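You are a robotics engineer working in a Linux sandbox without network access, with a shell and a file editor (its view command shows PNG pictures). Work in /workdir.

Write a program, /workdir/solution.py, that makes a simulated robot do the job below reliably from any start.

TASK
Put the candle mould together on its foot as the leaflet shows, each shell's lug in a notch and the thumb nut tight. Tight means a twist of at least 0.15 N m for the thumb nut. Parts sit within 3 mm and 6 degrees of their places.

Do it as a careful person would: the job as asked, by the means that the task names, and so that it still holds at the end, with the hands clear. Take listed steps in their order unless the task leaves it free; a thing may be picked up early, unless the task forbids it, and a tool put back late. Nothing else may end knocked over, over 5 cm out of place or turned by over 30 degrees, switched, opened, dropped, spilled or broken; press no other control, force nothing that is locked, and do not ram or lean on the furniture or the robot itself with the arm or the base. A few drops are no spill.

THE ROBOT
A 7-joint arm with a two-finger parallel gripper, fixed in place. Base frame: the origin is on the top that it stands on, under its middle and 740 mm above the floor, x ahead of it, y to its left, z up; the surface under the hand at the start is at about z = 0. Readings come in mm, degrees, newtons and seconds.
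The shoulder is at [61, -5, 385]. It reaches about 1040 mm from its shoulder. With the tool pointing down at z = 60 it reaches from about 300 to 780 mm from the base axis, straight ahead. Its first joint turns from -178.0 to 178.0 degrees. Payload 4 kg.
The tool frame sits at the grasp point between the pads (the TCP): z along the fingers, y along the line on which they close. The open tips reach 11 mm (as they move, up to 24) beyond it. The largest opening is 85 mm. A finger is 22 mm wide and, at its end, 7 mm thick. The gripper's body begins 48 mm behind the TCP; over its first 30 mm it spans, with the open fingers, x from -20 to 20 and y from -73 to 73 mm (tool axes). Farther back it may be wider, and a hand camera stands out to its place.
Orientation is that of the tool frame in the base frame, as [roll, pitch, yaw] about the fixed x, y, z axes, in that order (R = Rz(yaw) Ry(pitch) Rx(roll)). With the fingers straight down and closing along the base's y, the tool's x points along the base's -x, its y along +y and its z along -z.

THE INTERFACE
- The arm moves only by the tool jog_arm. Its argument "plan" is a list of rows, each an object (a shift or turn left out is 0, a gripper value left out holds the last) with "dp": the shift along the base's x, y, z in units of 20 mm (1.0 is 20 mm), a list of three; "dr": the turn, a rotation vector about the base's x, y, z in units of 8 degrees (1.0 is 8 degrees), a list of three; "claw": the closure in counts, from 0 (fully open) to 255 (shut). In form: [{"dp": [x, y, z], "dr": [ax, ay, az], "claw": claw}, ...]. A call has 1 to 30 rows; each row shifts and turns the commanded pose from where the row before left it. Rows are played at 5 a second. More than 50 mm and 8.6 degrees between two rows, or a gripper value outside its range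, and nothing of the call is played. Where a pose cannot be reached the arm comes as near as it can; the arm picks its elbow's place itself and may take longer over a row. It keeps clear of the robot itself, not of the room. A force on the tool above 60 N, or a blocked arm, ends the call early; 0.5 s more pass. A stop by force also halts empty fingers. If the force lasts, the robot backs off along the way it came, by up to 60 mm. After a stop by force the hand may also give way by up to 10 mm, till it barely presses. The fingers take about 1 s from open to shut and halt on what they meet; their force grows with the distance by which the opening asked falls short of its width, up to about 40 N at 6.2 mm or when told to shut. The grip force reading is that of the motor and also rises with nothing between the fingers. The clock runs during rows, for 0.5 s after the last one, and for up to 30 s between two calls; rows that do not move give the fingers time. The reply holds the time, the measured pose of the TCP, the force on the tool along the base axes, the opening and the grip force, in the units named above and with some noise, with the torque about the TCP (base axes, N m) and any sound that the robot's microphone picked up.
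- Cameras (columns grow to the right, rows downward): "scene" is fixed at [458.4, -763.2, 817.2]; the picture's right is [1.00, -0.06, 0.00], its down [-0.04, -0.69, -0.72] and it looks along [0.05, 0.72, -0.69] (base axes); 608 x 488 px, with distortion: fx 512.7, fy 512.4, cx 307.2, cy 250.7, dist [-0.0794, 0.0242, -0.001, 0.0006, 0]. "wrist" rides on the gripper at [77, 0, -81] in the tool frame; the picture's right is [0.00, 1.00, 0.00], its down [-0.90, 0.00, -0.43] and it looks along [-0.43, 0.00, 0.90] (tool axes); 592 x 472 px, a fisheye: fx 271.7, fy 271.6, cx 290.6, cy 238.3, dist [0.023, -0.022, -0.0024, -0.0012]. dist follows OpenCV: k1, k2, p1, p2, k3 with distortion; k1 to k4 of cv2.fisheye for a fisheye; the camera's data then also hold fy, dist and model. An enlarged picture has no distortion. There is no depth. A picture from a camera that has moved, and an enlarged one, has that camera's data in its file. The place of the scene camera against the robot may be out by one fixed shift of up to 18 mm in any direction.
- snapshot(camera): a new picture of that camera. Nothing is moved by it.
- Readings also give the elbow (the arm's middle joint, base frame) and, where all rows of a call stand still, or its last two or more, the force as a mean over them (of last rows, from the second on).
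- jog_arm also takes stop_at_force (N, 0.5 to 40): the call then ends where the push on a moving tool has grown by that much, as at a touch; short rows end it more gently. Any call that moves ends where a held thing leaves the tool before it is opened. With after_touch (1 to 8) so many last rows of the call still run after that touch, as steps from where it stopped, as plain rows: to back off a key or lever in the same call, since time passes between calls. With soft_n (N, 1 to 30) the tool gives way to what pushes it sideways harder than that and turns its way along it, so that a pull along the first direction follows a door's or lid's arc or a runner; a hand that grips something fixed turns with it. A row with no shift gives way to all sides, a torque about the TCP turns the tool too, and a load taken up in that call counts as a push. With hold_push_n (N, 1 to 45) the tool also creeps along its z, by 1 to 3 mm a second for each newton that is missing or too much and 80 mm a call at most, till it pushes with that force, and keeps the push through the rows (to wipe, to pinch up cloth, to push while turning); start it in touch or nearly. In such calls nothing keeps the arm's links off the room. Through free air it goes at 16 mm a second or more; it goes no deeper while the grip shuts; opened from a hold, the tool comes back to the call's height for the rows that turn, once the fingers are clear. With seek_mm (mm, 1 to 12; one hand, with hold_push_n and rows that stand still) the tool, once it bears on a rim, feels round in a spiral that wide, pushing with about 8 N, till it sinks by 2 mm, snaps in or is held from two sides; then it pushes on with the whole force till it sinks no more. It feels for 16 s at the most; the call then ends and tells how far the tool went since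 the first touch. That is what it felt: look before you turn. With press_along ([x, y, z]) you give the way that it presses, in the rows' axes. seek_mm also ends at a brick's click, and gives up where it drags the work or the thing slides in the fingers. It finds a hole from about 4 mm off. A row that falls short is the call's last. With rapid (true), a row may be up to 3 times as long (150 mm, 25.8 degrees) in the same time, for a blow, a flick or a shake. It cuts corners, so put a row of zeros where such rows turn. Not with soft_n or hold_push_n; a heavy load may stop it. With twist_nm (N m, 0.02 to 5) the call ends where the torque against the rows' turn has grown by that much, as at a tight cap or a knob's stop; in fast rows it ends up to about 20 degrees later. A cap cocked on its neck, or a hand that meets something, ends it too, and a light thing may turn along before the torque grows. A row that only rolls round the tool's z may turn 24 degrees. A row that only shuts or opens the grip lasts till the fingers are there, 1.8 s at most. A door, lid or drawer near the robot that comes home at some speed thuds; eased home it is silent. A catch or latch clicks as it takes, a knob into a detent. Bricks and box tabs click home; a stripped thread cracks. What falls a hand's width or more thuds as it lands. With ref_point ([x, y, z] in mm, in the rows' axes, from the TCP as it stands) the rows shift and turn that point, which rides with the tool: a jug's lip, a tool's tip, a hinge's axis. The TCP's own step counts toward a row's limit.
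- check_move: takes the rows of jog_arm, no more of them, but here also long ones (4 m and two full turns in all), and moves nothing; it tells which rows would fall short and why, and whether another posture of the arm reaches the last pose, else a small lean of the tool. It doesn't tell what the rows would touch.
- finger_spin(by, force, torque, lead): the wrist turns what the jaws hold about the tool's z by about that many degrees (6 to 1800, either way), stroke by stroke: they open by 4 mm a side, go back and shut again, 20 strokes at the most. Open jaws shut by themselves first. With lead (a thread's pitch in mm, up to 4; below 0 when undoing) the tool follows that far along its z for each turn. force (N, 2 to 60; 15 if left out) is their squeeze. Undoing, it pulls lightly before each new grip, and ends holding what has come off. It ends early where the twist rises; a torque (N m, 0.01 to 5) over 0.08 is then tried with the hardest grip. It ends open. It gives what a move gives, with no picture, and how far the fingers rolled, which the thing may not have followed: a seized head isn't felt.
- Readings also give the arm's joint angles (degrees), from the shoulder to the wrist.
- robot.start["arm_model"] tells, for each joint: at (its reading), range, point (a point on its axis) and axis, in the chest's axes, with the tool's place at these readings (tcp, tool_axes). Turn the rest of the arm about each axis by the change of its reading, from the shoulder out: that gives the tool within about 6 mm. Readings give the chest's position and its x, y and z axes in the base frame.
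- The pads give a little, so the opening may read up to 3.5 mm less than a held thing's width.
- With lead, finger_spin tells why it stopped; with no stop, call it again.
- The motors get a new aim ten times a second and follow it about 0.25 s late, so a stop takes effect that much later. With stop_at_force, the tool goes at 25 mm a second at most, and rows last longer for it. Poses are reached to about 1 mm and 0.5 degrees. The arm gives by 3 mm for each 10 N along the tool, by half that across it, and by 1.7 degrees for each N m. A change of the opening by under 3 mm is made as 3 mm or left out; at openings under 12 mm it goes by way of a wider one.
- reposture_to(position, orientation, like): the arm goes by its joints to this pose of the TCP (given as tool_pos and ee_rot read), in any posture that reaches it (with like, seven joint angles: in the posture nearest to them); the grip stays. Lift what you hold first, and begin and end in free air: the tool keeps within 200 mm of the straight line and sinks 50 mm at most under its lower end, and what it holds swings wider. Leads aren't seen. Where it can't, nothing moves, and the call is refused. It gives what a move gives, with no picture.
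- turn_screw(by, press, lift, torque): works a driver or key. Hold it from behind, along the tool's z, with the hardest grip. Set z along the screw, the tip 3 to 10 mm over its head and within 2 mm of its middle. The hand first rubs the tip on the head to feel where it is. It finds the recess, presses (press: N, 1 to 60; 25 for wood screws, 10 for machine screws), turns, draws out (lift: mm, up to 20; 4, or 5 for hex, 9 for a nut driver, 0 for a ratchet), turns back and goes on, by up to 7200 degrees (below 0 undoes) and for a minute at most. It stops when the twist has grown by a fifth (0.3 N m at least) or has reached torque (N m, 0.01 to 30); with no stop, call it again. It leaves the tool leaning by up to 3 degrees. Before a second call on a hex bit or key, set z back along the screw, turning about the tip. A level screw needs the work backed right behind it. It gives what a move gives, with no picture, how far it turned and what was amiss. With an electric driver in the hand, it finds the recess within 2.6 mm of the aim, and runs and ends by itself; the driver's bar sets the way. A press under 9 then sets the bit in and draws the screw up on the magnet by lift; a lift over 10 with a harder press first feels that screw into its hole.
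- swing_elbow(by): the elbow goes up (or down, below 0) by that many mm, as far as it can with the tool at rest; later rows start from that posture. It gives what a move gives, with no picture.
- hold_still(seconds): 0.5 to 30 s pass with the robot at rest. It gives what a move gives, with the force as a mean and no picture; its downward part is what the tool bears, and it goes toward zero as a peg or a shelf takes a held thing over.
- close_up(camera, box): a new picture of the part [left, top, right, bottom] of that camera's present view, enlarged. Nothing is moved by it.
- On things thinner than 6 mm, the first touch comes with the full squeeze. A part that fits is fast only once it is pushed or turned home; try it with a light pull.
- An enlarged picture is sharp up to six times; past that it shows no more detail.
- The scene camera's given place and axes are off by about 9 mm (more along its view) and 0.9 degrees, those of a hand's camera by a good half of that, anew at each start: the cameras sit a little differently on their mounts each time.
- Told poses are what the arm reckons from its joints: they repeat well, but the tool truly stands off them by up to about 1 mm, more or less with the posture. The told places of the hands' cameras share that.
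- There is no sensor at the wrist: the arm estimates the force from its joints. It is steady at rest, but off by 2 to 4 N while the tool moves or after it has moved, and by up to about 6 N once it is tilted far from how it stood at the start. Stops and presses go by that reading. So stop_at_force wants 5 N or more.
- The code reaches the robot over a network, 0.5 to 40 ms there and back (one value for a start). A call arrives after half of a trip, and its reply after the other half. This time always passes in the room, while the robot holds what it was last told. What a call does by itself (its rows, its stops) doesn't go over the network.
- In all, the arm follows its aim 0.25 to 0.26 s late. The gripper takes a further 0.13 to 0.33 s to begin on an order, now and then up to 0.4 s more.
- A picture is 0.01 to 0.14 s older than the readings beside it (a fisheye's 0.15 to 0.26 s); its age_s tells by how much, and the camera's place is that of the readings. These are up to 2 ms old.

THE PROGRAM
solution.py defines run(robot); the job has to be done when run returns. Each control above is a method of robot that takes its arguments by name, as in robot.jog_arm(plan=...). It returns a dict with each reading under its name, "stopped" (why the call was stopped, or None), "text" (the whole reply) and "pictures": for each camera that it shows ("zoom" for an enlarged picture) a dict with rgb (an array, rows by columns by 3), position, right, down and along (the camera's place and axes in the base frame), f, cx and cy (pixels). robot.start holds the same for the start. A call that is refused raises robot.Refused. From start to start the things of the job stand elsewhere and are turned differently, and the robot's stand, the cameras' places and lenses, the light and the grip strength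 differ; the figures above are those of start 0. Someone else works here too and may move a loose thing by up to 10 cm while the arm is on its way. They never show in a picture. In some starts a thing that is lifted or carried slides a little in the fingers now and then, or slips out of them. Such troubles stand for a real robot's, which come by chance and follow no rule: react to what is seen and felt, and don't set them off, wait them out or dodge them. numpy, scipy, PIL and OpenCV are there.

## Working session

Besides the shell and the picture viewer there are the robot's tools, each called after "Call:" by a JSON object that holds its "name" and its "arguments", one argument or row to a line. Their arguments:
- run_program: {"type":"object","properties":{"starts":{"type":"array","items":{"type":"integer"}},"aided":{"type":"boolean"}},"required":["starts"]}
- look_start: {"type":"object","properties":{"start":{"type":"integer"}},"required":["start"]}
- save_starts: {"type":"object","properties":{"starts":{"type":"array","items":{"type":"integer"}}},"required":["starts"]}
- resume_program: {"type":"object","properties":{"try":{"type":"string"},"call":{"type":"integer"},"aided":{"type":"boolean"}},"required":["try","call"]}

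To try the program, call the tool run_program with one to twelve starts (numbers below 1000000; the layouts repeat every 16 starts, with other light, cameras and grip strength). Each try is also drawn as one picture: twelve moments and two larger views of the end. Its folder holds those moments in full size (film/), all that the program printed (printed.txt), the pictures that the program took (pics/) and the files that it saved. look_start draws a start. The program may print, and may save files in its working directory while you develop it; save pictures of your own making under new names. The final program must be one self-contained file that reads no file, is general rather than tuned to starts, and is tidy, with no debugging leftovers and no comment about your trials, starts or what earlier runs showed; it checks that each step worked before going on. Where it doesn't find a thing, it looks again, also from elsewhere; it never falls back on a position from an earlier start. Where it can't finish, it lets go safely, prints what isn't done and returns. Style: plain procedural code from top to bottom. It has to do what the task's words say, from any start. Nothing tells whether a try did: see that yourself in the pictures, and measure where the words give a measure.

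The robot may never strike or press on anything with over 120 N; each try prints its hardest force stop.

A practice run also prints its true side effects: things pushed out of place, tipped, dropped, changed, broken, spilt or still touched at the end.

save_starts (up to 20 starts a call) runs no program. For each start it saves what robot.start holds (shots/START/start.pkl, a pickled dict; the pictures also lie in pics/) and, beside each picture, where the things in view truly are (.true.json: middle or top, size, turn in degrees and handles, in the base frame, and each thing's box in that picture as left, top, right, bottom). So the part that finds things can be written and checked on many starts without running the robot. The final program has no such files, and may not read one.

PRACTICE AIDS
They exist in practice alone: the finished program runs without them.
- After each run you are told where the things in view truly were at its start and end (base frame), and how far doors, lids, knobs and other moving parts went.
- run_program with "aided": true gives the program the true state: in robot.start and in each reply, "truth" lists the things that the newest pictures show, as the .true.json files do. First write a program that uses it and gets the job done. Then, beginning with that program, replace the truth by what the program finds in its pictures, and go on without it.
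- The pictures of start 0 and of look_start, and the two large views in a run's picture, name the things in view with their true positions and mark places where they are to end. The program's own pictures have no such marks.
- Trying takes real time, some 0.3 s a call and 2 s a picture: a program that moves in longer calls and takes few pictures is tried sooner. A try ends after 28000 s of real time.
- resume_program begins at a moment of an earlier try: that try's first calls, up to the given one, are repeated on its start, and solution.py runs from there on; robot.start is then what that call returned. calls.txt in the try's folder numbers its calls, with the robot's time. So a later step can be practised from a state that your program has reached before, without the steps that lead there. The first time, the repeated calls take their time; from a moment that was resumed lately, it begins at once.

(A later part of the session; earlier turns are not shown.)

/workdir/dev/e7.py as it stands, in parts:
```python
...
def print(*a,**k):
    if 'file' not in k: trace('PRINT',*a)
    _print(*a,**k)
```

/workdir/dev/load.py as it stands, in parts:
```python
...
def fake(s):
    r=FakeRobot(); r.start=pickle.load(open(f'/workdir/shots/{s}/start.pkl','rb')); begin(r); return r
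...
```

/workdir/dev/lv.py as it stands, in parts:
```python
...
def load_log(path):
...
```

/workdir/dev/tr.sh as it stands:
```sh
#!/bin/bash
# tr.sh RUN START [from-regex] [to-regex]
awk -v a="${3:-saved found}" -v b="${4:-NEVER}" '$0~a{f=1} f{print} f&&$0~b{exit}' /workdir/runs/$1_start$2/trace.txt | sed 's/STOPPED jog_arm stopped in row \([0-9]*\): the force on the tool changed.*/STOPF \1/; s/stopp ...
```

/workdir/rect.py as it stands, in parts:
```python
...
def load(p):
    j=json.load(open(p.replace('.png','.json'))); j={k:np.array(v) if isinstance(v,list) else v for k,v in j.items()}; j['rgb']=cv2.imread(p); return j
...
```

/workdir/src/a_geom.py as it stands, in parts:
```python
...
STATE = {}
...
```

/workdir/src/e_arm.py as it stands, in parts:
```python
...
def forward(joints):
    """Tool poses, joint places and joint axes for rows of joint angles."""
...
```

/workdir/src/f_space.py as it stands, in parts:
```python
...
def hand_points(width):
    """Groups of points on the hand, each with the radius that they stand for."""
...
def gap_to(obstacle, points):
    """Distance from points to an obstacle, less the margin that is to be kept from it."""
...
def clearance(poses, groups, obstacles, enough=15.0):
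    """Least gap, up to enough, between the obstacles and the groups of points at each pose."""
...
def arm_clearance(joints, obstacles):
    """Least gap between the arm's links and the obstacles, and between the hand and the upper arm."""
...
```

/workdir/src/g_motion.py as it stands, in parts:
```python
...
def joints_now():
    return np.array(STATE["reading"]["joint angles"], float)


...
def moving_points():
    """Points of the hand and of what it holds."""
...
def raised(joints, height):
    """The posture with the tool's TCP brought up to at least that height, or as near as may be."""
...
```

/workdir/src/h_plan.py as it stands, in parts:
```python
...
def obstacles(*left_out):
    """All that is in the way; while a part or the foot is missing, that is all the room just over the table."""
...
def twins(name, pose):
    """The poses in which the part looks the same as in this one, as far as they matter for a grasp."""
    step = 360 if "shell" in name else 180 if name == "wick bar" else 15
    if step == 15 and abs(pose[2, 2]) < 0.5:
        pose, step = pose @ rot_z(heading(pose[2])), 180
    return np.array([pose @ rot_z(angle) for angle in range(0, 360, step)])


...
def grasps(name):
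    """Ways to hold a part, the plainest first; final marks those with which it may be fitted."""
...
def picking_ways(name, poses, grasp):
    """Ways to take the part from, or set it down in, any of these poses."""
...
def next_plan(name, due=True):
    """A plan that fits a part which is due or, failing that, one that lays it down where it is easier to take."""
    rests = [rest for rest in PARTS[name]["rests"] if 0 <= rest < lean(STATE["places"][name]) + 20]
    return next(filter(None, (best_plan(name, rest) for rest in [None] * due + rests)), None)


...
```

View /workdir/runs/021_start6/film.png

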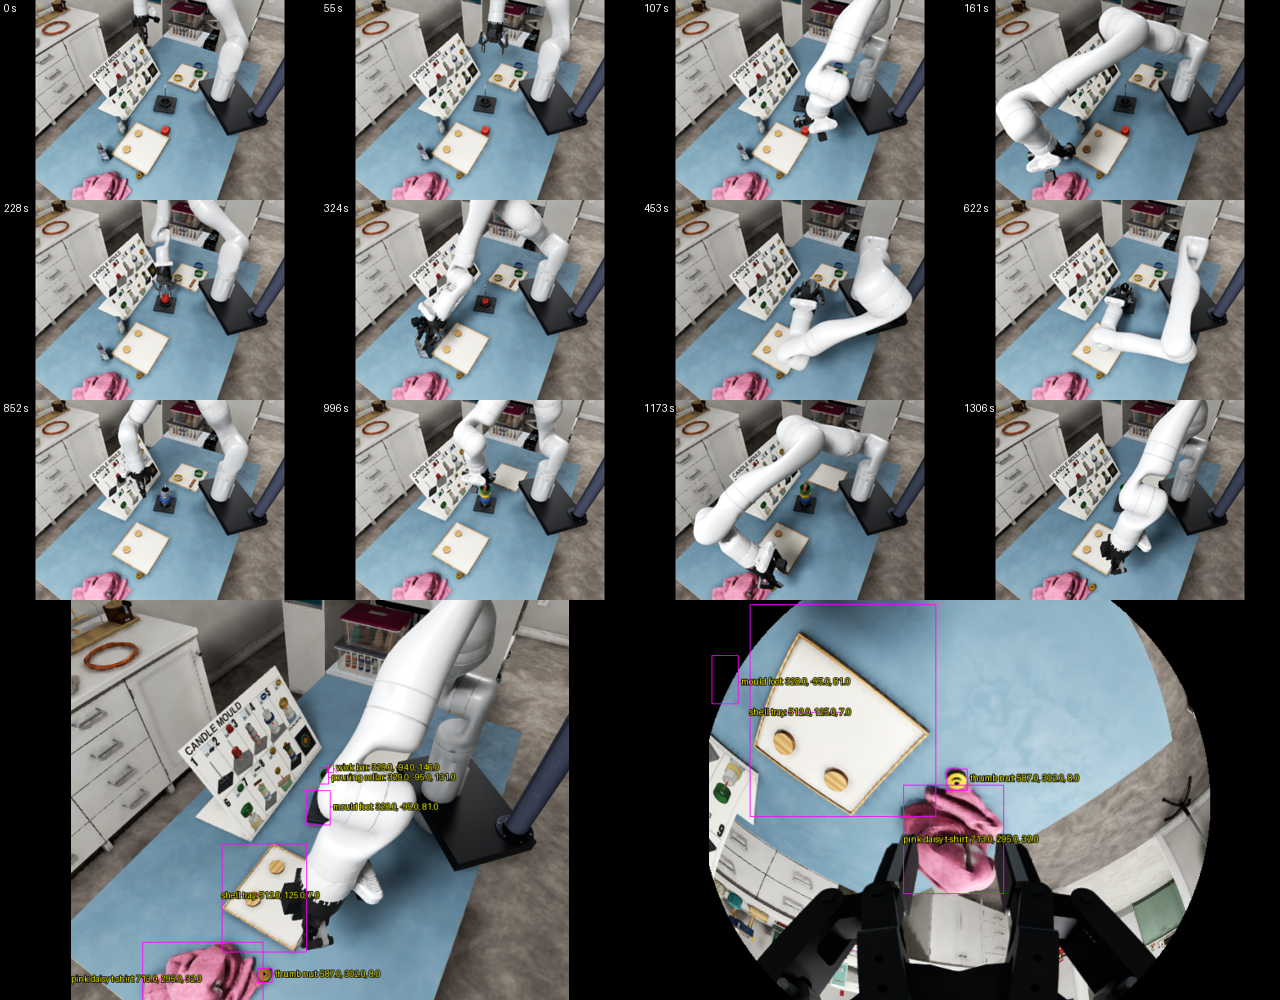

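```bash
cd /workdir; cat > dev/q1.py <<'E'
exec(open('/workdir/dev/load.py').read())
fake(6); STATE.update(pickle.load(open('/workdir/runs/021_start6/state_failed.pkl','rb')))
print(STATE['lost'].keys(), STATE['absent'], list(STATE['places']))
n='thumb nut'; P=STATE['lost'][n]; STATE['places'][n]=P; print(np.round(P,1))
c=STATE['clutter'][0]
for z in (2,10,20,40,60,90):
    print(z,[ [int(gap_to(c,np.array([P[0,3]+dx,P[1,3]+dy,z]) [None])[0]) for dx in (-40,-20,0,20,40)] for dy in (-30,0,30)])
for m in (4,0,-5,-10,-20):
    c['margin']=m
    t=time.time(); p=next_plan(n); print(m, p and (p['rest'],p['cost'],p['grasp']['tilt']), time.time()-t)
    print([(g['tilt'],len(picking_ways(n,twins(n,P),g))) for g in grasps(n) if g['tilt']>90])
E
python3 dev/q1.py; W=200 dev/tr.sh 021 6 "saved first_shell" "saved blue_band" | grep -v "push\|feel" | cut -c1-190 | head -90
```

```text
dict_keys(['second shell', 'thumb nut']) set() ['foot', 'leaflet', 'tray 0', 'peg 180 of tray 0', 'peg 270 of tray 0', 'tray 1', 'plug', 'blue band', 'yellow band', 'collar', 'wick bar', 'first shell', 'second shell']
[[ -1.    0.    0.  587.1]
 [  0.    1.   -0.  303.2]
 [ -0.   -0.   -1.   14. ]
 [  0.    0.    0.    1. ]]
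2 [[40, 32, 13, -2, -2], [38, 28, 9, -2, -2], [41, 33, 17, 6, -1]]
10 [[40, 32, 12, -4, -4], [38, 28, 8, -4, -4], [41, 33, 17, 6, -3]]
20 [[40, 32, 12, -4, -4], [38, 28, 8, -4, -4], [41, 33, 17, 6, -3]]
40 [[40, 32, 12, -4, -4], [38, 28, 8, -4, -4], [41, 33, 17, 6, -3]]
60 [[40, 32, 12, -4, -4], [38, 28, 8, -4, -4], [41, 33, 17, 6, -3]]
90 [[40, 32, 12, -4, -4], [38, 28, 8, -4, -4], [41, 33, 17, 6, -3]]
4 None 1.0317952632904053
[(180, 0), (195, 0), (210, 0), (225, 0), (238, 0), (165, 0), (244, 0), (250, 0), (155, 0), (145, 0)]
0 (90, np.float64(7.879638644059026), 225) 1.756765604019165
[(180, 0), (195, 28), (210, 65), (225, 61), (238, 42), (165, 0), (244, 37), (250, 0), (155, 72), (145, 67)]
-5 (90, np.float64(6.586560075443137), 225) 2.4508488178253174
[(180, 0), (195, 115), (210, 200), (225, 201), (238, 128), (165, 9), (244, 59), (250, 0), (155, 202), (145, 180)]
-10 (90, np.float64(5.336560075443137), 225) 2.697291851043701
[(180, 199), (195, 135), (210, 218), (225, 201), (238, 140), (165, 134), (244, 59), (250, 0), (155, 212), (145, 198)]
-20 (90, np.float64(5.186560075443136), 225) 2.521782398223877
[(180, 199), (195, 223), (210, 236), (225, 221), (238, 140), (165, 223), (244, 59), (250, 0), (155, 251), (145, 216)]
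[371 c220] saved first_shell
[371 c220] plan second shell None 7.05 0 45.9 [1.58 44.98 0.0 84.77 -0.02 50.32 6.98] [-55.85 14.27 -35.0 116.53 10.19 52.11 78.38]
[380 c225] part second shell [0.81] 0.81 [-0.27 0.12 -0.13] [598.0 16.47 -0.28] -171.24
[381 c227] part second shell [0.8] 0.81 [0.05 0.01 -0.05] [598.05 16.48 -0.34] -171.27
[386 c230] gripped 46.0 37.8 [1.3 0.1 1.4]
[389 c233] in hand second shell 0.76 [-0.25 0.06 0.56] [0.22 0.13 0.37] w 46.0 38.0
[391 c234] STOPPED reposture_to the held thing left the tool
[393 c236] PRINT The second shell has left the fingers.
[393 c236] LOST 35.7 0.1 [562.24 -32.05 90.35]
[404 c243] second shell spots [[[516.0 -52.0] 1.8700000047683716] [[84.0 -508.0] 1.159999966621399] [[144.0 -444.0] 1.090000033378601] [[-48.0 -308.0] 0.9200000166893005]]
[412 c249] inspect second shell [516.0 -52.0] 0 1 0.15 [495.56 -37.02 1.1] -33.54 loose 0.16 4.83
[412 c249] inspect second shell [516.0 -52.0] 0 7 0.16 [511.4 -37.45 0.35] 8.38 loose 0.17 0.46
[412 c249] inspect second shell [516.0 -52.0] 95.4 7 0.48 [561.57 -9.24 31.9] 30.14 loose 0.6 95.23
[412 c249] plan second shell None 11.66 90 45.9 [17.85 38.83 35.0 121.85 -51.97 25.79 -92.89] [56.34 70.96 35.0 88.38 16.68 102.94 -141.75]
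[436 c254] part second shell [0.76] 0.76 [-0.83 -0.2 0.2] [560.67 -9.22 31.88] -20.44
[438 c256] part second shell [0.73] 0.78 [-0.21 -0.01 0.18] [560.46 -9.23 32.06] -19.68
[443 c259] gripped 46.0 36.7 [-0.5 0.1 0.1]
[446 c262] in hand second shell 0.83 [-0.25 0.55 0.38] [-0.05 -0.02 0.49] w 46.0 36.5
[456 c269] foot [0.33 0.33] [0.24 -0.6 -0.33] 63.05 tip [328.95 -94.21 162.57]
[459 c271] in hand second shell 0.79 [-0.0 0.1 0.07] [-0.15 0.11 -0.05] w 46.0 36.9
[465 c273]   wide 0.38 [0.23 0.36 0.27 0.27 0.24]
[465 c273] in hand second shell 0.38 [-1.55 -0.03 -1.83] [0.63 -1.35 -0.41] w 45.6 36.3
[473 c279] STOPF 5
[477 c282] STOPF 4
[482 c286] in hand second shell 0.72 [0.44 -0.22 0.54] [1.44 1.37 -0.07] w 45.6 36.4
[488 c292] foot [0.36 0.39] [-1.05 -0.68 -0.07] 64.74 tip [327.81 -94.87 162.5]
[491 c294] in hand second shell 0.77 [0.09 -0.19 -0.16] [0.99 0.04 -0.02] w 45.6 36.1
[497 c296]   wide 0.46 [0.23 0.46 0.44 0.25 0.28]
[497 c296] in hand second shell 0.46 [-0.24 -0.09 -0.05] [0.35 -0.41 0.04] w 45.6 36.2
[506 c303] STOPF 4
[511 c307] in hand second shell 0.73 [0.06 -0.42 -0.28] [1.45 0.68 -0.08] w 45.6 35.7
[516 c312] foot [0.41] [0.38 0.16 0.6] 64.01 tip [328.24 -94.72 163.1]
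[519 c314] in hand second shell 0.75 [0.14 -0.16 -0.23] [0.84 0.06 0.0] w 45.6 35.7
[526 c316]   wide 0.46 [0.46 0.28 0.24 0.21 0.26]
[526 c316] in hand second shell 0.46 [-0.27 -0.1 -0.09] [0.3 -0.45 0.04] w 45.6 35.5
[534 c323] STOPF 3
[539 c327] in hand second shell 0.75 [0.34 0.02 -0.04] [0.16 0.46 -0.06] w 45.6 35.8
[546 c333] foot [0.4 0.4] [-0.19 0.06 -0.14] 63.52 tip [328.1 -94.67 162.96]
[549 c335] in hand second shell 0.74 [0.0 -0.03 -0.03] [0.12 -0.01 0.01] w 45.6 35.3
[555 c337]   wide 0.52 [0.38 0.26 0.25 0.28 0.21]
[555 c337] in hand second shell 0.52 [-0.33 -0.07 0.02] [0.07 -0.44 0.05] w 45.6 35.7
[563 c343] STOPF 5
[566 c346] STOPF 4
[572 c350] in hand second shell 0.73 [0.35 0.05 -0.08] [0.02 0.42 -0.04] w 45.6 35.5
[578 c356] foot [0.42] [0.16 0.29 0.44] 63.22 tip [328.32 -94.45 163.39]
[580 c358] in hand second shell 0.74 [-0.04 -0.0 0.01] [0.04 -0.02 -0.01] w 45.6 35.4
[586 c360]   wide 0.46 [0.23 0.33 0.25 0.44 0.42]
[586 c360] in hand second shell 0.46 [-0.3 -0.02 -0.01] [-0.02 -0.44 0.03] w 45.6 35.4
[595 c367] STOPF 4
[600 c371] in hand second shell 0.73 [0.37 -0.07 0.22] [0.23 0.72 0.0] w 45.6 35.8
[606 c377] foot [0.39 0.38] [-0.46 -0.33 -0.85] 63.66 tip [327.9 -94.78 162.54]
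[610 c379] in hand second shell 0.73 [0.0 -0.01 -0.04] [0.04 -0.01 0.0] w 45.6 35.0
[616 c381]   wide 0.44 [0.34 0.24 0.34 0.21 0.2]
[616 c381] in hand second shell 0.44 [-0.32 -0.05 0.06] [0.06 -0.4 0.03] w 45.6 35.2
[625 c388] STOPF 4
[630 c392] in hand second shell 0.73 [0.31 0.04 -0.06] [0.04 0.4 -0.04] w 45.1 35.6
[636 c398] foot [0.43] [0.28 -0.1 0.19] 63.46 tip [328.15 -94.87 162.73]
[639 c400] in hand second shell 0.73 [0.01 -0.02 -0.04] [0.08 -0.01 -0.0] w 45.1 35.4
[645 c402]   wide 0.49 [0.24 0.24 0.24 0.49 0.22]
[645 c402] in hand second shell 0.49 [-0.36 -0.01 -0.01] [-0.06 -0.54 0.0] w 45.1 35.4
[652 c408] STOPF 5
[656 c411] STOPF 4
[684 c424] in hand second shell 0.76 [0.33 0.0 0.05] [0.15 0.59 -0.05] w 45.1 35.1
[707 c436] second shell spots [[[100.0 -536.0] 1.4500000476837158] [[448.0 280.0] 1.3300000429153442] [[408.0 180.0] 1.090000033378601] [[500.0 384.0] 1.090000033378601]]
[714 c442] inspect second shell [100.0 -536.0] 0 1 0.53 [109.39 -525.8 -1.04] -120.18 loose 0.54 0.25
[714 c442] plan second shell None 5.44 15 45.9 [-77.61 37.49 0.0 104.1 20.98 28.89 -60.17] [10.3 8.38 0.0 123.04 14.02 58.37 -135.25]
[722 c447] part second shell [0.8] 0.8 [-0.57 -0.1 0.66] [108.82 -525.91 -0.38] -120.03
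[724 c449] part second shell [0.77] 0.77 [-0.01 0.09 0.64] [108.81 -525.82 0.26] -119.99
[729 c452] gripped 46.0 35.8 [0.0 -0.4 0.4]
[731 c455] in hand second shell 0.74 [-0.53 0.28 1.34] [0.67 -0.43 -0.54] w 46.0 36.3
[743 c463] foot [0.61] [0.24 1.09 -0.42] 62.99 tip [328.49 -93.57 162.31]
[746 c465] in hand second shell 0.7 [0.09 0.09 -0.06] [-0.06 0.12 0.15] w 46.0 36.0
[752 c467] in hand second shell 0.72 [-0.05 -0.04 -0.12] [0.04 -0.07 -0.14] w 46.0 36.1
[761 c474] STOPF 8
[763 c476] STOPF 4
[776 c483] CHECK second shell 0.61 [0.62 -0.44 -0.47] lean 0.55 yaw 0.13
[776 c483] saved second_shell
[776 c483] plan blue band None 7.8 58 60.4 [-122.27 71.07 0.0 63.86 156.39 -99.0 -19.48] [-73.62 52.45 0.0 100.86 143.51 -78.67 -18.29]
[794 c490] part blue band [0.88] 0.88 [0.83 0.3 0.54] [9.35 -364.05 -0.01] -150.03
[796 c492] part blue band [0.79] 0.82 [-0.2 -0.11 0.28] [9.15 -364.15 0.27] -150.04
[802 c495] gripped 59.6 40.4 [-1.2 3.3 0.2]
[805 c498] in hand blue band 0.86 [-0.13 0.63 0.65] [0.02 0.33 0.21] w 59.6 40.5
[812 c503] foot [0.56] [0.36 0.22 0.8] 62.96 tip [328.82 -93.84 163.11]
[814 c505] in hand blue band 0.77 [0.0 -0.0 -0.09] [-0.01 -0.09 -0.17] w 59.6 41.7
[817 c507] in hand blue band 0.74 [0.0 0.01 0.0] [-0.01 0.08 -0.06] w 59.6 41.0
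[853 c525] CHECK blue band 0.79 [0.72 -0.2 -0.78] lean 0.38 yaw -0.0
[853 c525] saved blue_band
```

```bash
cd /workdir; cat > dev/q2.py <<'E'
exec(open('/workdir/dev/load.py').read())
fake(7); STATE.update(pickle.load(open('/workdir/runs/021_start7/state_failed.pkl','rb')))
L=load_log('/workdir/runs/021_start7'); e=L[-1]
STATE['reading']={'joint angles':e['q'],'tool_pos':e['pos'],'ee_rot':e['rot'],'gripper_width':76.4}
print(e['q'],e['pos'],e['rot'],e['tag'], e['pic'].get('width'))
goal=np.array([-83.69,57.34,0.0,87.91,154.34,-75.25,-20.32])
obs=obstacles(); start=joints_now()
for w in (e['pic'].get('width'),76.4):
    for q in (start,goal):
        print(w,[(b['name'],round(float(clearance(forward(q)[0],hand_points(w),[b],50)[0]),1)) for b in obs if clearance(forward(q)[0],hand_points(w),[b],50)[0]<40], arm_clearance(q[None],obs))
routes = [[start, goal]]
for height in (200, 260, 330, 420):
    out, back = raised(start, height), raised(goal, height)
    routes += [[start, out, back, goal]]
for lift, elbow in ((15, 95), (5, 70)):
    out, back = (np.r_[q[0], lift, q[2], elbow, q[4:]] for q in (raised(start, 300), raised(goal, 300)))
    routes.append([start, raised(start, 300), out, back, raised(goal, 300), goal])
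for r in routes:
    print('route',np.round(r).tolist())
    for a,b in zip(r,r[1:]):
        path=np.linspace(a,b,40); P=forward(path)[0]
        g=[(bd['name'],round(float(clearance(P,moving_points(),[bd],50).min()),1)) for bd in obs]
        print('   ',[x for x in g if x[1]<25], np.round(arm_clearance(path,obs).min(),1))
E
python3 dev/q2.py
```

```text
[87.8, 50.4, -33.9, 121.9, 50.1, 83.4, -7.6] [158.0, 230.0, 209.4] [-178.8, 56.1, 156.6] check second shell 62.4
62.4 [('stand', 30.0)] [-0.89]
62.4 [] [57.54]
76.4 [('stand', 30.0)] [-0.89]
76.4 [] [57.54]
route [[88.0, 50.0, -34.0, 122.0, 50.0, 83.0, -8.0], [-84.0, 57.0, 0.0, 88.0, 154.0, -75.0, -20.0]]
    [('leaflet', -21.0)] -0.9
route [[88.0, 50.0, -34.0, 122.0, 50.0, 83.0, -8.0], [88.0, 50.0, -34.0, 122.0, 50.0, 83.0, -8.0], [-84.0, 50.0, 0.0, 88.0, 155.0, -82.0, -23.0], [-84.0, 57.0, 0.0, 88.0, 154.0, -75.0, -20.0]]
    [] -0.9
    [('leaflet', -21.0)] -0.9
    [] 55.3
route [[88.0, 50.0, -34.0, 122.0, 50.0, 83.0, -8.0], [88.0, 42.0, -34.0, 121.0, 46.0, 87.0, -0.0], [-84.0, 45.0, 0.0, 86.0, 155.0, -88.0, -27.0], [-84.0, 57.0, 0.0, 88.0, 154.0, -75.0, -20.0]]
    [] -0.9
    [('leaflet', -15.0)] 1.4
    [] 54.8
route [[88.0, 50.0, -34.0, 122.0, 50.0, 83.0, -8.0], [87.0, 31.0, -34.0, 118.0, 41.0, 93.0, 11.0], [-84.0, 39.0, 0.0, 82.0, 155.0, -97.0, -31.0], [-84.0, 57.0, 0.0, 88.0, 154.0, -75.0, -20.0]]
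    [] -4.5
    [('leaflet', -14.0)] -4.5
    [] 54.8
route [[88.0, 50.0, -34.0, 122.0, 50.0, 83.0, -8.0], [85.0, 20.0, -34.0, 111.0, 38.0, 104.0, 24.0], [-84.0, 34.0, 0.0, 74.0, 154.0, -109.0, -37.0], [-84.0, 57.0, 0.0, 88.0, 154.0, -75.0, -20.0]]
    [] -37.6
    [] -37.6
    [] 54.8
route [[88.0, 50.0, -34.0, 122.0, 50.0, 83.0, -8.0], [87.0, 35.0, -34.0, 120.0, 43.0, 90.0, 6.0], [87.0, 15.0, -34.0, 95.0, 43.0, 90.0, 6.0], [-84.0, 15.0, 0.0, 95.0, 155.0, -93.0, -29.0], [-84.0, 41.0, 0.0, 84.0, 155.0, -93.0, -29.0], [-84.0, 57.0, 0.0, 88.0, 154.0, -75.0, -20.0]]
    [] -0.9
    [] -56.1
    [] -56.1
    [] 55.2
    [] 54.8
route [[88.0, 50.0, -34.0, 122.0, 50.0, 83.0, -8.0], [87.0, 35.0, -34.0, 120.0, 43.0, 90.0, 6.0], [87.0, 5.0, -34.0, 70.0, 43.0, 90.0, 6.0], [-84.0, 5.0, 0.0, 70.0, 155.0, -93.0, -29.0], [-84.0, 41.0, 0.0, 84.0, 155.0, -93.0, -29.0], [-84.0, 57.0, 0.0, 88.0, 154.0, -75.0, -20.0]]
    [] -0.9
    [] -90.9
    [] -90.9
    [] 55.2
    [] 54.8
```

```bash
cd /workdir; W=200 dev/tr.sh 021 6 "^.459 c271" "^.546 c333"; W=200 dev/tr.sh 021 6 "^.714 c442" "saved second" | grep feel; grep -h "STOPPED jog" runs/021_start6/trace.txt | sed -n '4,7p' | cut -c1-400
```

```text
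[459 c271] in hand second shell 0.79 [-0.0 0.1 0.07] [-0.15 0.11 -0.05] w 46.0 36.9
[465 c272]   feel [0.43 0.54 1.08] [-1.5 -3.9 -4.4]
[465 c273]   wide 0.38 [0.23 0.36 0.27 0.27 0.24]
[465 c273] in hand second shell 0.38 [-1.55 -0.03 -1.83] [0.63 -1.35 -0.41] w 45.6 36.3
[467 c274]   feel [-0.05 -0.32 0.28] [-0.2 -4.4 -2.9]
[473 c279] STOPF 5
[476 c281]   feel [-0.42 -0.7 2.57] [-1.1 -5.5 5.7]
[477 c282] STOPF 4
[477 c282]   feel [-0.45 -0.59 19.57] [-0.4 -5.3 1.6] SF
[482 c286] in hand second shell 0.72 [0.44 -0.22 0.54] [1.44 1.37 -0.07] w 45.6 36.4
[488 c292] foot [0.36 0.39] [-1.05 -0.68 -0.07] 64.74 tip [327.81 -94.87 162.5]
[491 c294] in hand second shell 0.77 [0.09 -0.19 -0.16] [0.99 0.04 -0.02] w 45.6 36.1
[497 c295]   feel [-0.0 0.03 -0.22] [-1.6 -3.2 -1.4]
[497 c296]   wide 0.46 [0.23 0.46 0.44 0.25 0.28]
[497 c296] in hand second shell 0.46 [-0.24 -0.09 -0.05] [0.35 -0.41 0.04] w 45.6 36.2
[499 c297]   feel [-0.37 0.34 0.21] [-1.2 -5.3 -1.4]
[505 c302]   feel [-0.31 -0.45 2.91] [-1.0 -6.3 4.4]
[506 c303] STOPF 4
[506 c303]   feel [-0.34 -0.75 19.91] [-1.4 -5.2 0.1] SF
[511 c307] in hand second shell 0.73 [0.06 -0.42 -0.28] [1.45 0.68 -0.08] w 45.6 35.7
[516 c312] foot [0.41] [0.38 0.16 0.6] 64.01 tip [328.24 -94.72 163.1]
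[519 c314] in hand second shell 0.75 [0.14 -0.16 -0.23] [0.84 0.06 0.0] w 45.6 35.7
[526 c315]   feel [0.29 1.07 -0.25] [-0.8 -5.8 -2.0]
[526 c316]   wide 0.46 [0.46 0.28 0.24 0.21 0.26]
[526 c316] in hand second shell 0.46 [-0.27 -0.1 -0.09] [0.3 -0.45 0.04] w 45.6 35.5
[527 c317]   feel [0.46 -0.01 -0.01] [0.8 -4.6 -2.6]
[533 c322]   feel [-0.69 -0.6 2.59] [-1.5 -3.9 1.9]
[534 c323] STOPF 3
[534 c323]   feel [-1.02 -0.89 19.59] [0.8 -4.6 0.2] SF
[539 c327] in hand second shell 0.75 [0.34 0.02 -0.04] [0.16 0.46 -0.06] w 45.6 35.8
[546 c333] foot [0.4 0.4] [-0.19 0.06 -0.14] 63.52 tip [328.1 -94.67 162.96]
[727 c451]   feel [-0.26 0.99 -0.29] [0.1 -0.3 -0.1]
[752 c466]   feel [-0.27 -0.19 -0.75] [0.1 0.4 -1.8]
[753 c468]   feel [0.06 -0.24 0.16] [0.5 -0.5 -1.5]
[759 c473]   feel [0.4 -0.2 -0.24] [-2.0 -1.2 -0.3]
[763 c476]   feel [-0.11 0.22 8.86] [-1.0 -0.8 0.9] SF
[477 c282 cpu88] STOPPED jog_arm stopped in row 4: the force on the tool changed by as much as was asked; the commanded pose now lies on the row's line, as far along as the tool got
[506 c303 cpu90] STOPPED jog_arm stopped in row 4: the force on the tool changed by as much as was asked; the commanded pose now lies on the row's line, as far along as the tool got
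[534 c323 cpu91] STOPPED jog_arm stopped in row 3: the force on the tool changed by as much as was asked; the commanded pose now lies on the row's line, as far along as the tool got
[563 c343 cpu93] STOPPED jog_arm stopped in row 5: the force on the tool changed by as much as was asked; the commanded pose now lies on the row's line, as far along as the tool got
```

```bash
cd /workdir; cat dev/v1.py; cat dev/vis.py | head -60; cat src/d_fit.py
```

```text
import pickle,sys,cv2,numpy as np
def entries(d):
    with open(d+'/views.pkl','rb') as f:
        while True:
            try: yield pickle.load(f)
            except EOFError: return
d='/workdir/runs/'+sys.argv[1]; t0,t1=float(sys.argv[2]),float(sys.argv[3]); W=int(sys.argv[4]) if len(sys.argv)>4 else 400
ims=[]
for e in entries(d):
    if t0<=e['t']<=t1:
        im=cv2.cvtColor(np.asarray(e['pic']['rgb']),cv2.COLOR_RGB2BGR); s=W/max(im.shape[:2]); im=cv2.resize(im,None,fx=s,fy=s,interpolation=cv2.INTER_AREA)
        c=np.zeros((W,W,3),np.uint8); c[:im.shape[0],:im.shape[1]]=im[:W,:W]; cv2.putText(c,'%.0f c%d'%(e['t'],e['calls']),(4,16),0,0.5,(0,0,255),2); ims.append(c)
ims=ims[:12]; n=min(len(ims),4 if W<=400 else 2)
while len(ims)%n: ims.append(np.zeros((W,W,3),np.uint8))
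cv2.imwrite('/workdir/pics/v1.png',np.vstack([np.hstack(ims[i:i+n]) for i in range(0,len(ims),n)])); print(len(ims))
import pickle,sys,os
sys.path.insert(0,'/workdir/dev')
from lv import sheet,load_log
NOM=np.eye(4); NOM[:3,3]=[77,0,-82]; NOM[:3,:3]=np.array([[0,1,0],[-0.9026,0,-0.4305],[-0.4305,0,0.9026]]).T
def toview(e,src='cam'):
    v=dict(e['pic']); C=np.eye(4); u,_,w=np.linalg.svd(np.array([v['right'],v['down'],v['along']]).T); C[:3,:3]=u@w; C[:3,3]=v['position']
    H=np.eye(4); H[:3,:3]=Rotation.from_euler('xyz',e['rot'],degrees=True).as_matrix(); H[:3,3]=e['pos']
    v['hand']=C@inverse(NOM) if src=='cam' else H; v['tag']=e['tag']; return v
def overlay(view,items,blockers=(),rad=1):
    im=view['rgb'].copy(); cam=camera_of(view)
    for shape,pose in items:
        P,_=seen_edges(shape,pose,cam[:3,3],list(blockers)+view.get('blockers',[]))
        for u in to_pixels(view,carry(inverse(cam),P)):
            if abs(u).max()<5000: cv2.circle(im,(int(u[0]*16),int(u[1]*16)),int(rad*16),(0,255,0) if im[...,1].mean()<2*im[...,0].mean() else (255,0,255),-1,cv2.LINE_AA,4)
    return im
np.set_printoptions(suppress=True,precision=2,linewidth=170)
def geofit(build,par,free,poses,groups,mount_free=True,slack=(5,5,5,.01,.01,3),widths=(4,3,2,1.5,1,.7,.5,.3,.2,.15,.12),geo_from=3,verbose=True):
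    "build(par)->shape ; groups: list of view lists, one pose each"
    par=dict(par); poses=list(poses)
    for it,w in enumerate(widths):
        sh=build(par); n=len(poses); rows=[]; ms=[]
        pert=[]
        for k in free:
            p2=dict(par); p2[k]+=1e-4; pert.append(build(p2))
        for gi,(pose,views) in enumerate(zip(poses,groups)):
            pivot=carry(pose,sh['middle'])
            for v in views:
                eye=camera_of(v)[:3,3]; loc=carry(inverse(pose),eye)
                E=np.vstack([sh['edges']]+limbs(sh,loc)); D=[]
                for s2 in pert:
                    E2=np.vstack([s2['edges']]+limbs(s2,loc))
                    D.append((E2[:,:3]-E[:,:3])/1e-4 if len(E2)==len(E) else np.zeros((len(E),3)))
                D=np.array(D).reshape(len(pert),len(E),3); D[np.abs(D).max(2)>20]=0
                ok=~hidden(sh,E[:,:3]+.2*E[:,6:9],loc)
                for o,pl in v.get('blockers',[]): ok&=~hidden(o,carry(inverse(pl)@pose,E[:,:3]),carry(inverse(pl),eye),1.0)
                E=E[ok]; D=D[:,ok]
                m=edge_matches(v,carry(pose,E[:,:3]),E[:,3:6]@pose[:3,:3].T,max(2.5*w,.8),pivot)
                if m is None: continue
                kp=m.pop('keep'); J=np.zeros((kp.sum(),6*n+6+len(free))); J[:,6*gi:6*gi+6]=m['by_pose']; J[:,6*n:6*n+6]=m['by_mount']
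                J[:,6*n+6:]=np.einsum('knj,nj->nk',D[:,kp]@pose[:3,:3].T,m['by_pose'][:,:3])
                rows.append(J); ms.append(m)
        M={k:np.concatenate([m[k] for m in ms]) for k in ms[0]}; J=np.vstack(rows)
        sl=list(slack)*n+([5]*3+[.6]*3 if mount_free else [1e-4]*6)+[1 if it>=geo_from else 1e-4]*len(free)
        st=solve_step(M,J,sl,[w]*6)
        for gi in range(n): poses[gi]=nudged(poses[gi],st[6*gi:6*gi+6],carry(poses[gi],sh['middle']))
        STATE['mount']=STATE['mount']@shift(*st[6*n:6*n+3])@spin(st[6*n+3:6*n+6])
        for k,d in zip(free,st[6*n+6:]): par[k]+=d
        sc=agreement(M,J@st,.2)[0].mean()
    if verbose:
        D=inverse(NOM)@STATE['mount']
        print('score %.3f'%sc,'mount',STATE['mount'][:3,3],turn_between(np.eye(4),D),{k:round(float(par[k]),2) for k in free})
        for p in poses: print('  pose',p[:3,3],'yaw %.2f lean %.2f'%(heading(p[:3,0]),lean(p)))
    return par,poses
def ortho(v,z,rng,s,grid=50):
    X,Y=np.meshgrid(np.arange(rng[0],rng[1],1/s),np.arange(rng[3],rng[2],-1/s)); P=np.stack([X,Y,0*X+z],-1)
    u=to_pixels(v,carry(inverse(camera_of(v)),P)).astype('f4'); im=cv2.remap(v['rgb'],u[...,0],u[...,1],cv2.INTER_CUBIC)
    if grid:
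        for a in range(int(np.ceil(rng[0]/grid))*grid,int(rng[1]),grid): x=int((a-rng[0])*s); im[::4,x]=(255,0,0); cv2.putText(im,str(a),(x-8,10),0,.33,(255,255,0))
        for a in range(int(np.floor(rng[2]/grid)+1)*grid,int(rng[3]),grid): x=int((rng[3]-a)*s); im[x,::4]=(255,0,0); cv2.putText(im,str(a),(0,x),0,.35,(255,255,0))
    return im

# ---------------------------------------------------------------- pictures and edge fitting

def to_pixels(view, points):
    """Pixel places of points given in the camera's frame."""
    x, y, z = points[..., 0], points[..., 1], points[..., 2]
    if view.get("model") == "fisheye":
        radius = np.hypot(x, y) + 1e-9
        angle = np.arctan2(radius, z)
        scale = angle * np.polyval(np.r_[view["dist"][::-1], 1], angle ** 2) / radius
    else:
        scale = 1 / np.maximum(z, 1.0)
    return np.stack([x * scale * view["f"] + view["cx"], y * scale * view.get("fy", view["f"]) + view["cy"]], -1)


def camera_of(view):
    return view["hand"] @ STATE["mount"]


def in_frame(view, pixels, margin=3):
    rows, columns = view["rgb"].shape[:2]
    u, v = pixels[..., 0], pixels[..., 1]
    good = (u > margin) & (v > margin) & (u < columns - 1 - margin) & (v < rows - 1 - margin)
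    if view.get("model") == "fisheye":
        good &= np.hypot(u - view["cx"], v - view["cy"]) < 1.03 * view["f"]
    return good


def slopes(view, blur):
    """Gradients of the picture's three channels, in units of a just clear edge."""
    blur = min((1.0, 1.6, 2.5, 4.0), key=lambda level: abs(level - blur))
    store = STATE["slopes"]
    found = [entry for entry in store if entry[0] is view and entry[1] == blur]
    if not found:
        smooth = cv2.GaussianBlur(np.log(view["rgb"].astype(np.float32) + 40), (0, 0), blur)
        across, down = (cv2.Sobel(smooth, cv2.CV_32F, *way, ksize=1) * (1.25 * blur) for way in ((1, 0), (0, 1)))
        grain = np.median(np.sqrt((across ** 2 + down ** 2).sum(2))[::3, ::3])
        level = np.float32(0.035 + 1.5 * min(grain, 0.05))
        found = [(view, blur, (across / level, down / level))]
        store[:] = store[-7:] + found
    return found[0][2]


def edge_matches(view, points, tangents, reach, pivot):
    """For each model point the picture's edges across it, and how poses move it across.

    Gives the edges' offsets in mm, their strengths from 0 to 1, and the offset's
    derivatives by the thing's pose and by the camera's mount.
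    """
    camera = camera_of(view)
    local = carry(inverse(camera), points)
    pixels = to_pixels(view, local)
    bend = np.stack([(to_pixels(view, local + 0.1 * axis) - pixels) / 0.1 for axis in np.eye(3)], -1)
    along = np.einsum("nij,nj->ni", bend, tangents @ camera[:3, :3])
    normal = unit(np.c_[-along[:, 1], along[:, 0]])
    pull = np.einsum("ni,nij->nj", normal, bend)
    density = np.linalg.norm(pull, axis=1)
    keep = in_frame(view, pixels) & (local[:, 2] > 20) & (np.linalg.norm(along, axis=1) > 0.2 * density)
    if keep.sum() < 3:
        return None
    points, local, pixels, normal, density = (a[keep] for a in (points, local, pixels, normal, density))
    pull = pull[keep] / density[:, None]
    span = max(reach * np.median(density), 3.0)
    stride = max(span / 24, 0.7)
    steps = np.arange(-np.ceil(span / stride) - 1, np.ceil(span / stride) + 2) * stride
    spots = (pixels[:, None] + normal[:, None] * steps[None, :, None]).astype(np.float32)
    across, down = (cv2.remap(image, spots[..., 0], spots[..., 1], cv2.INTER_LINEAR)
                    for image in slopes(view, max(1.1 * stride, 0.14 * np.median(density))))
    nx, ny = normal[:, 0, None, None], normal[:, 1, None, None]
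    steep = np.sqrt(((across * nx + down * ny) ** 2).sum(2))
    power = np.maximum(steep ** 2 - 5 * ((across * ny - down * nx) ** 2).sum(2), 0)[:, 1:-1]
    before, here, after = steep[:, :-2], steep[:, 1:-1], steep[:, 2:]
    strength = np.where((here > before) & (here >= after), power / (power + 1), 0)
    offset = steps[1:-1] + stride * 0.5 * (before - after) / np.minimum(before - 2 * here + after, -1e-6)
    best = np.argsort(-strength, 1)[:, :6]
    strength = np.take_along_axis(strength, best, 1)
    offset = np.where(strength > 0, np.take_along_axis(offset, best, 1), 0) / density[:, None]
    world = pull @ camera[:3, :3].T
    degree = np.pi / 180
    return {"offset": offset, "strength": strength, "pixel": 1 / density, "keep": keep,
            "by_pose": np.c_[world, np.cross(points - pivot, world) * degree],
            "by_mount": -np.c_[pull, np.cross(local, pull) * degree]}


def agreement(match, moved, width):
    """How well each point meets an edge after moving by that much, and where that edge is."""
    width = np.maximum(width, 0.7 * match["pixel"])[:, None]
    vote = match["strength"] * np.exp(-0.5 * ((match["offset"] - moved[..., None]) / width) ** 2)
    best = vote.argmax(-1)
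    return vote.max(-1), match["offset"][np.arange(len(width)), best]


def gather(shape, pose, views, reach, blockers, every=1):
    pivot = carry(pose, shape["middle"])
    found = []
    for view in views:
        edges = seen_edges(shape, pose, camera_of(view)[:3, 3], list(blockers) + view.get("blockers", []), every)
        match = edge_matches(view, *edges, reach, pivot)
        if match:
            match.pop("keep")
            found.append(match)
    return {key: np.concatenate([match[key] for match in found]) for key in found[0]} if found else None


def solve_step(match, jacobian, slack, widths, start=None, anchor=0.0):
    """Least-squares step that lays the points on edges; slack is the spread allowed to each unknown."""
    step = np.zeros(jacobian.shape[1]) if start is None else start
    stiff = 1 / np.asarray(slack, float) ** 2
    for width in widths:
        weight, offset = agreement(match, jacobian @ step, width)
        weight = weight / (np.maximum(width, match["pixel"]) * 2) ** 2
        step = np.linalg.solve(jacobian.T * weight @ jacobian + np.diag(stiff),
                               jacobian.T @ (weight * offset) - stiff * anchor)
    return step



def refine(shape, pose, views, slack, reach, blockers=(), axes=np.eye(3), finest=0.25):
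    """The pose that lays the shape on the views' edges, and the share of its edges that are met.

    slack is the spread allowed to shifts along and turns about the axes; reach is how far off it may start.
    """
    basis, total = np.kron(np.eye(2), axes), np.zeros(6)
    widths = np.geomspace(max(reach, 0.5), finest, 3 + int(np.log2(max(reach, 0.5) / finest)))
    for width in widths:
        match = gather(shape, pose, views, 2.5 * width, blockers, 2 if width > 1 else 1)
        if match is None or len(match["pixel"]) < 15:
            return pose, 0.0
        jacobian = match["by_pose"] @ basis
        step = solve_step(match, jacobian, slack, [width] * 5, anchor=total)
        pose, total = nudged(pose, basis @ step, carry(pose, shape["middle"])), total + step
    return pose, float(agreement(match, jacobian @ step, finest)[0].mean())


def best_shifts(shape, pose, views, reach, blockers=(), axes=np.eye(3)[:, :2], count=1):
    """The poses, shifted along two axes by up to reach, at which the most edges are met, with their shares."""
    match = gather(shape, pose, views, 1.3 * reach, blockers, 3)
    if match is None:
        return [(pose, 0.0)]
    grid = np.stack(np.meshgrid(*[np.linspace(-reach, reach, 25)] * 2), -1) @ axes.T
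    score = agreement(match, grid @ match["by_pose"][:, :3].T, reach / 14)[0].mean(-1)
    peaks = np.flatnonzero(score == ndimage.maximum_filter(score, 3))
    peaks = peaks[np.argsort(-score.ravel()[peaks])[:count]]
    return [(shift(*grid.reshape(-1, 3)[k]) @ pose, score.flat[k]) for k in peaks]


def best_of(fits):
    return max(fits, key=lambda fit: fit[1])


def best_fit(shape, starts, views, slack, reach, blockers=(), finest=0.3):
    """The best fit that can be had from these poses, which may be off along the table by up to reach."""
    rough = [fit for start in starts for fit in best_shifts(shape, start, views, reach, blockers, count=2)]
    rough.sort(key=lambda fit: -fit[1])
    return best_of(refine(shape, pose, views, slack, 2.0, blockers, finest=finest) for pose, _ in rough[:min(2 + len(starts) // 5, 8)])
```

```bash
cd /workdir; python3 dev/v1.py 021_start6 500 530 400
```

```text
8
```

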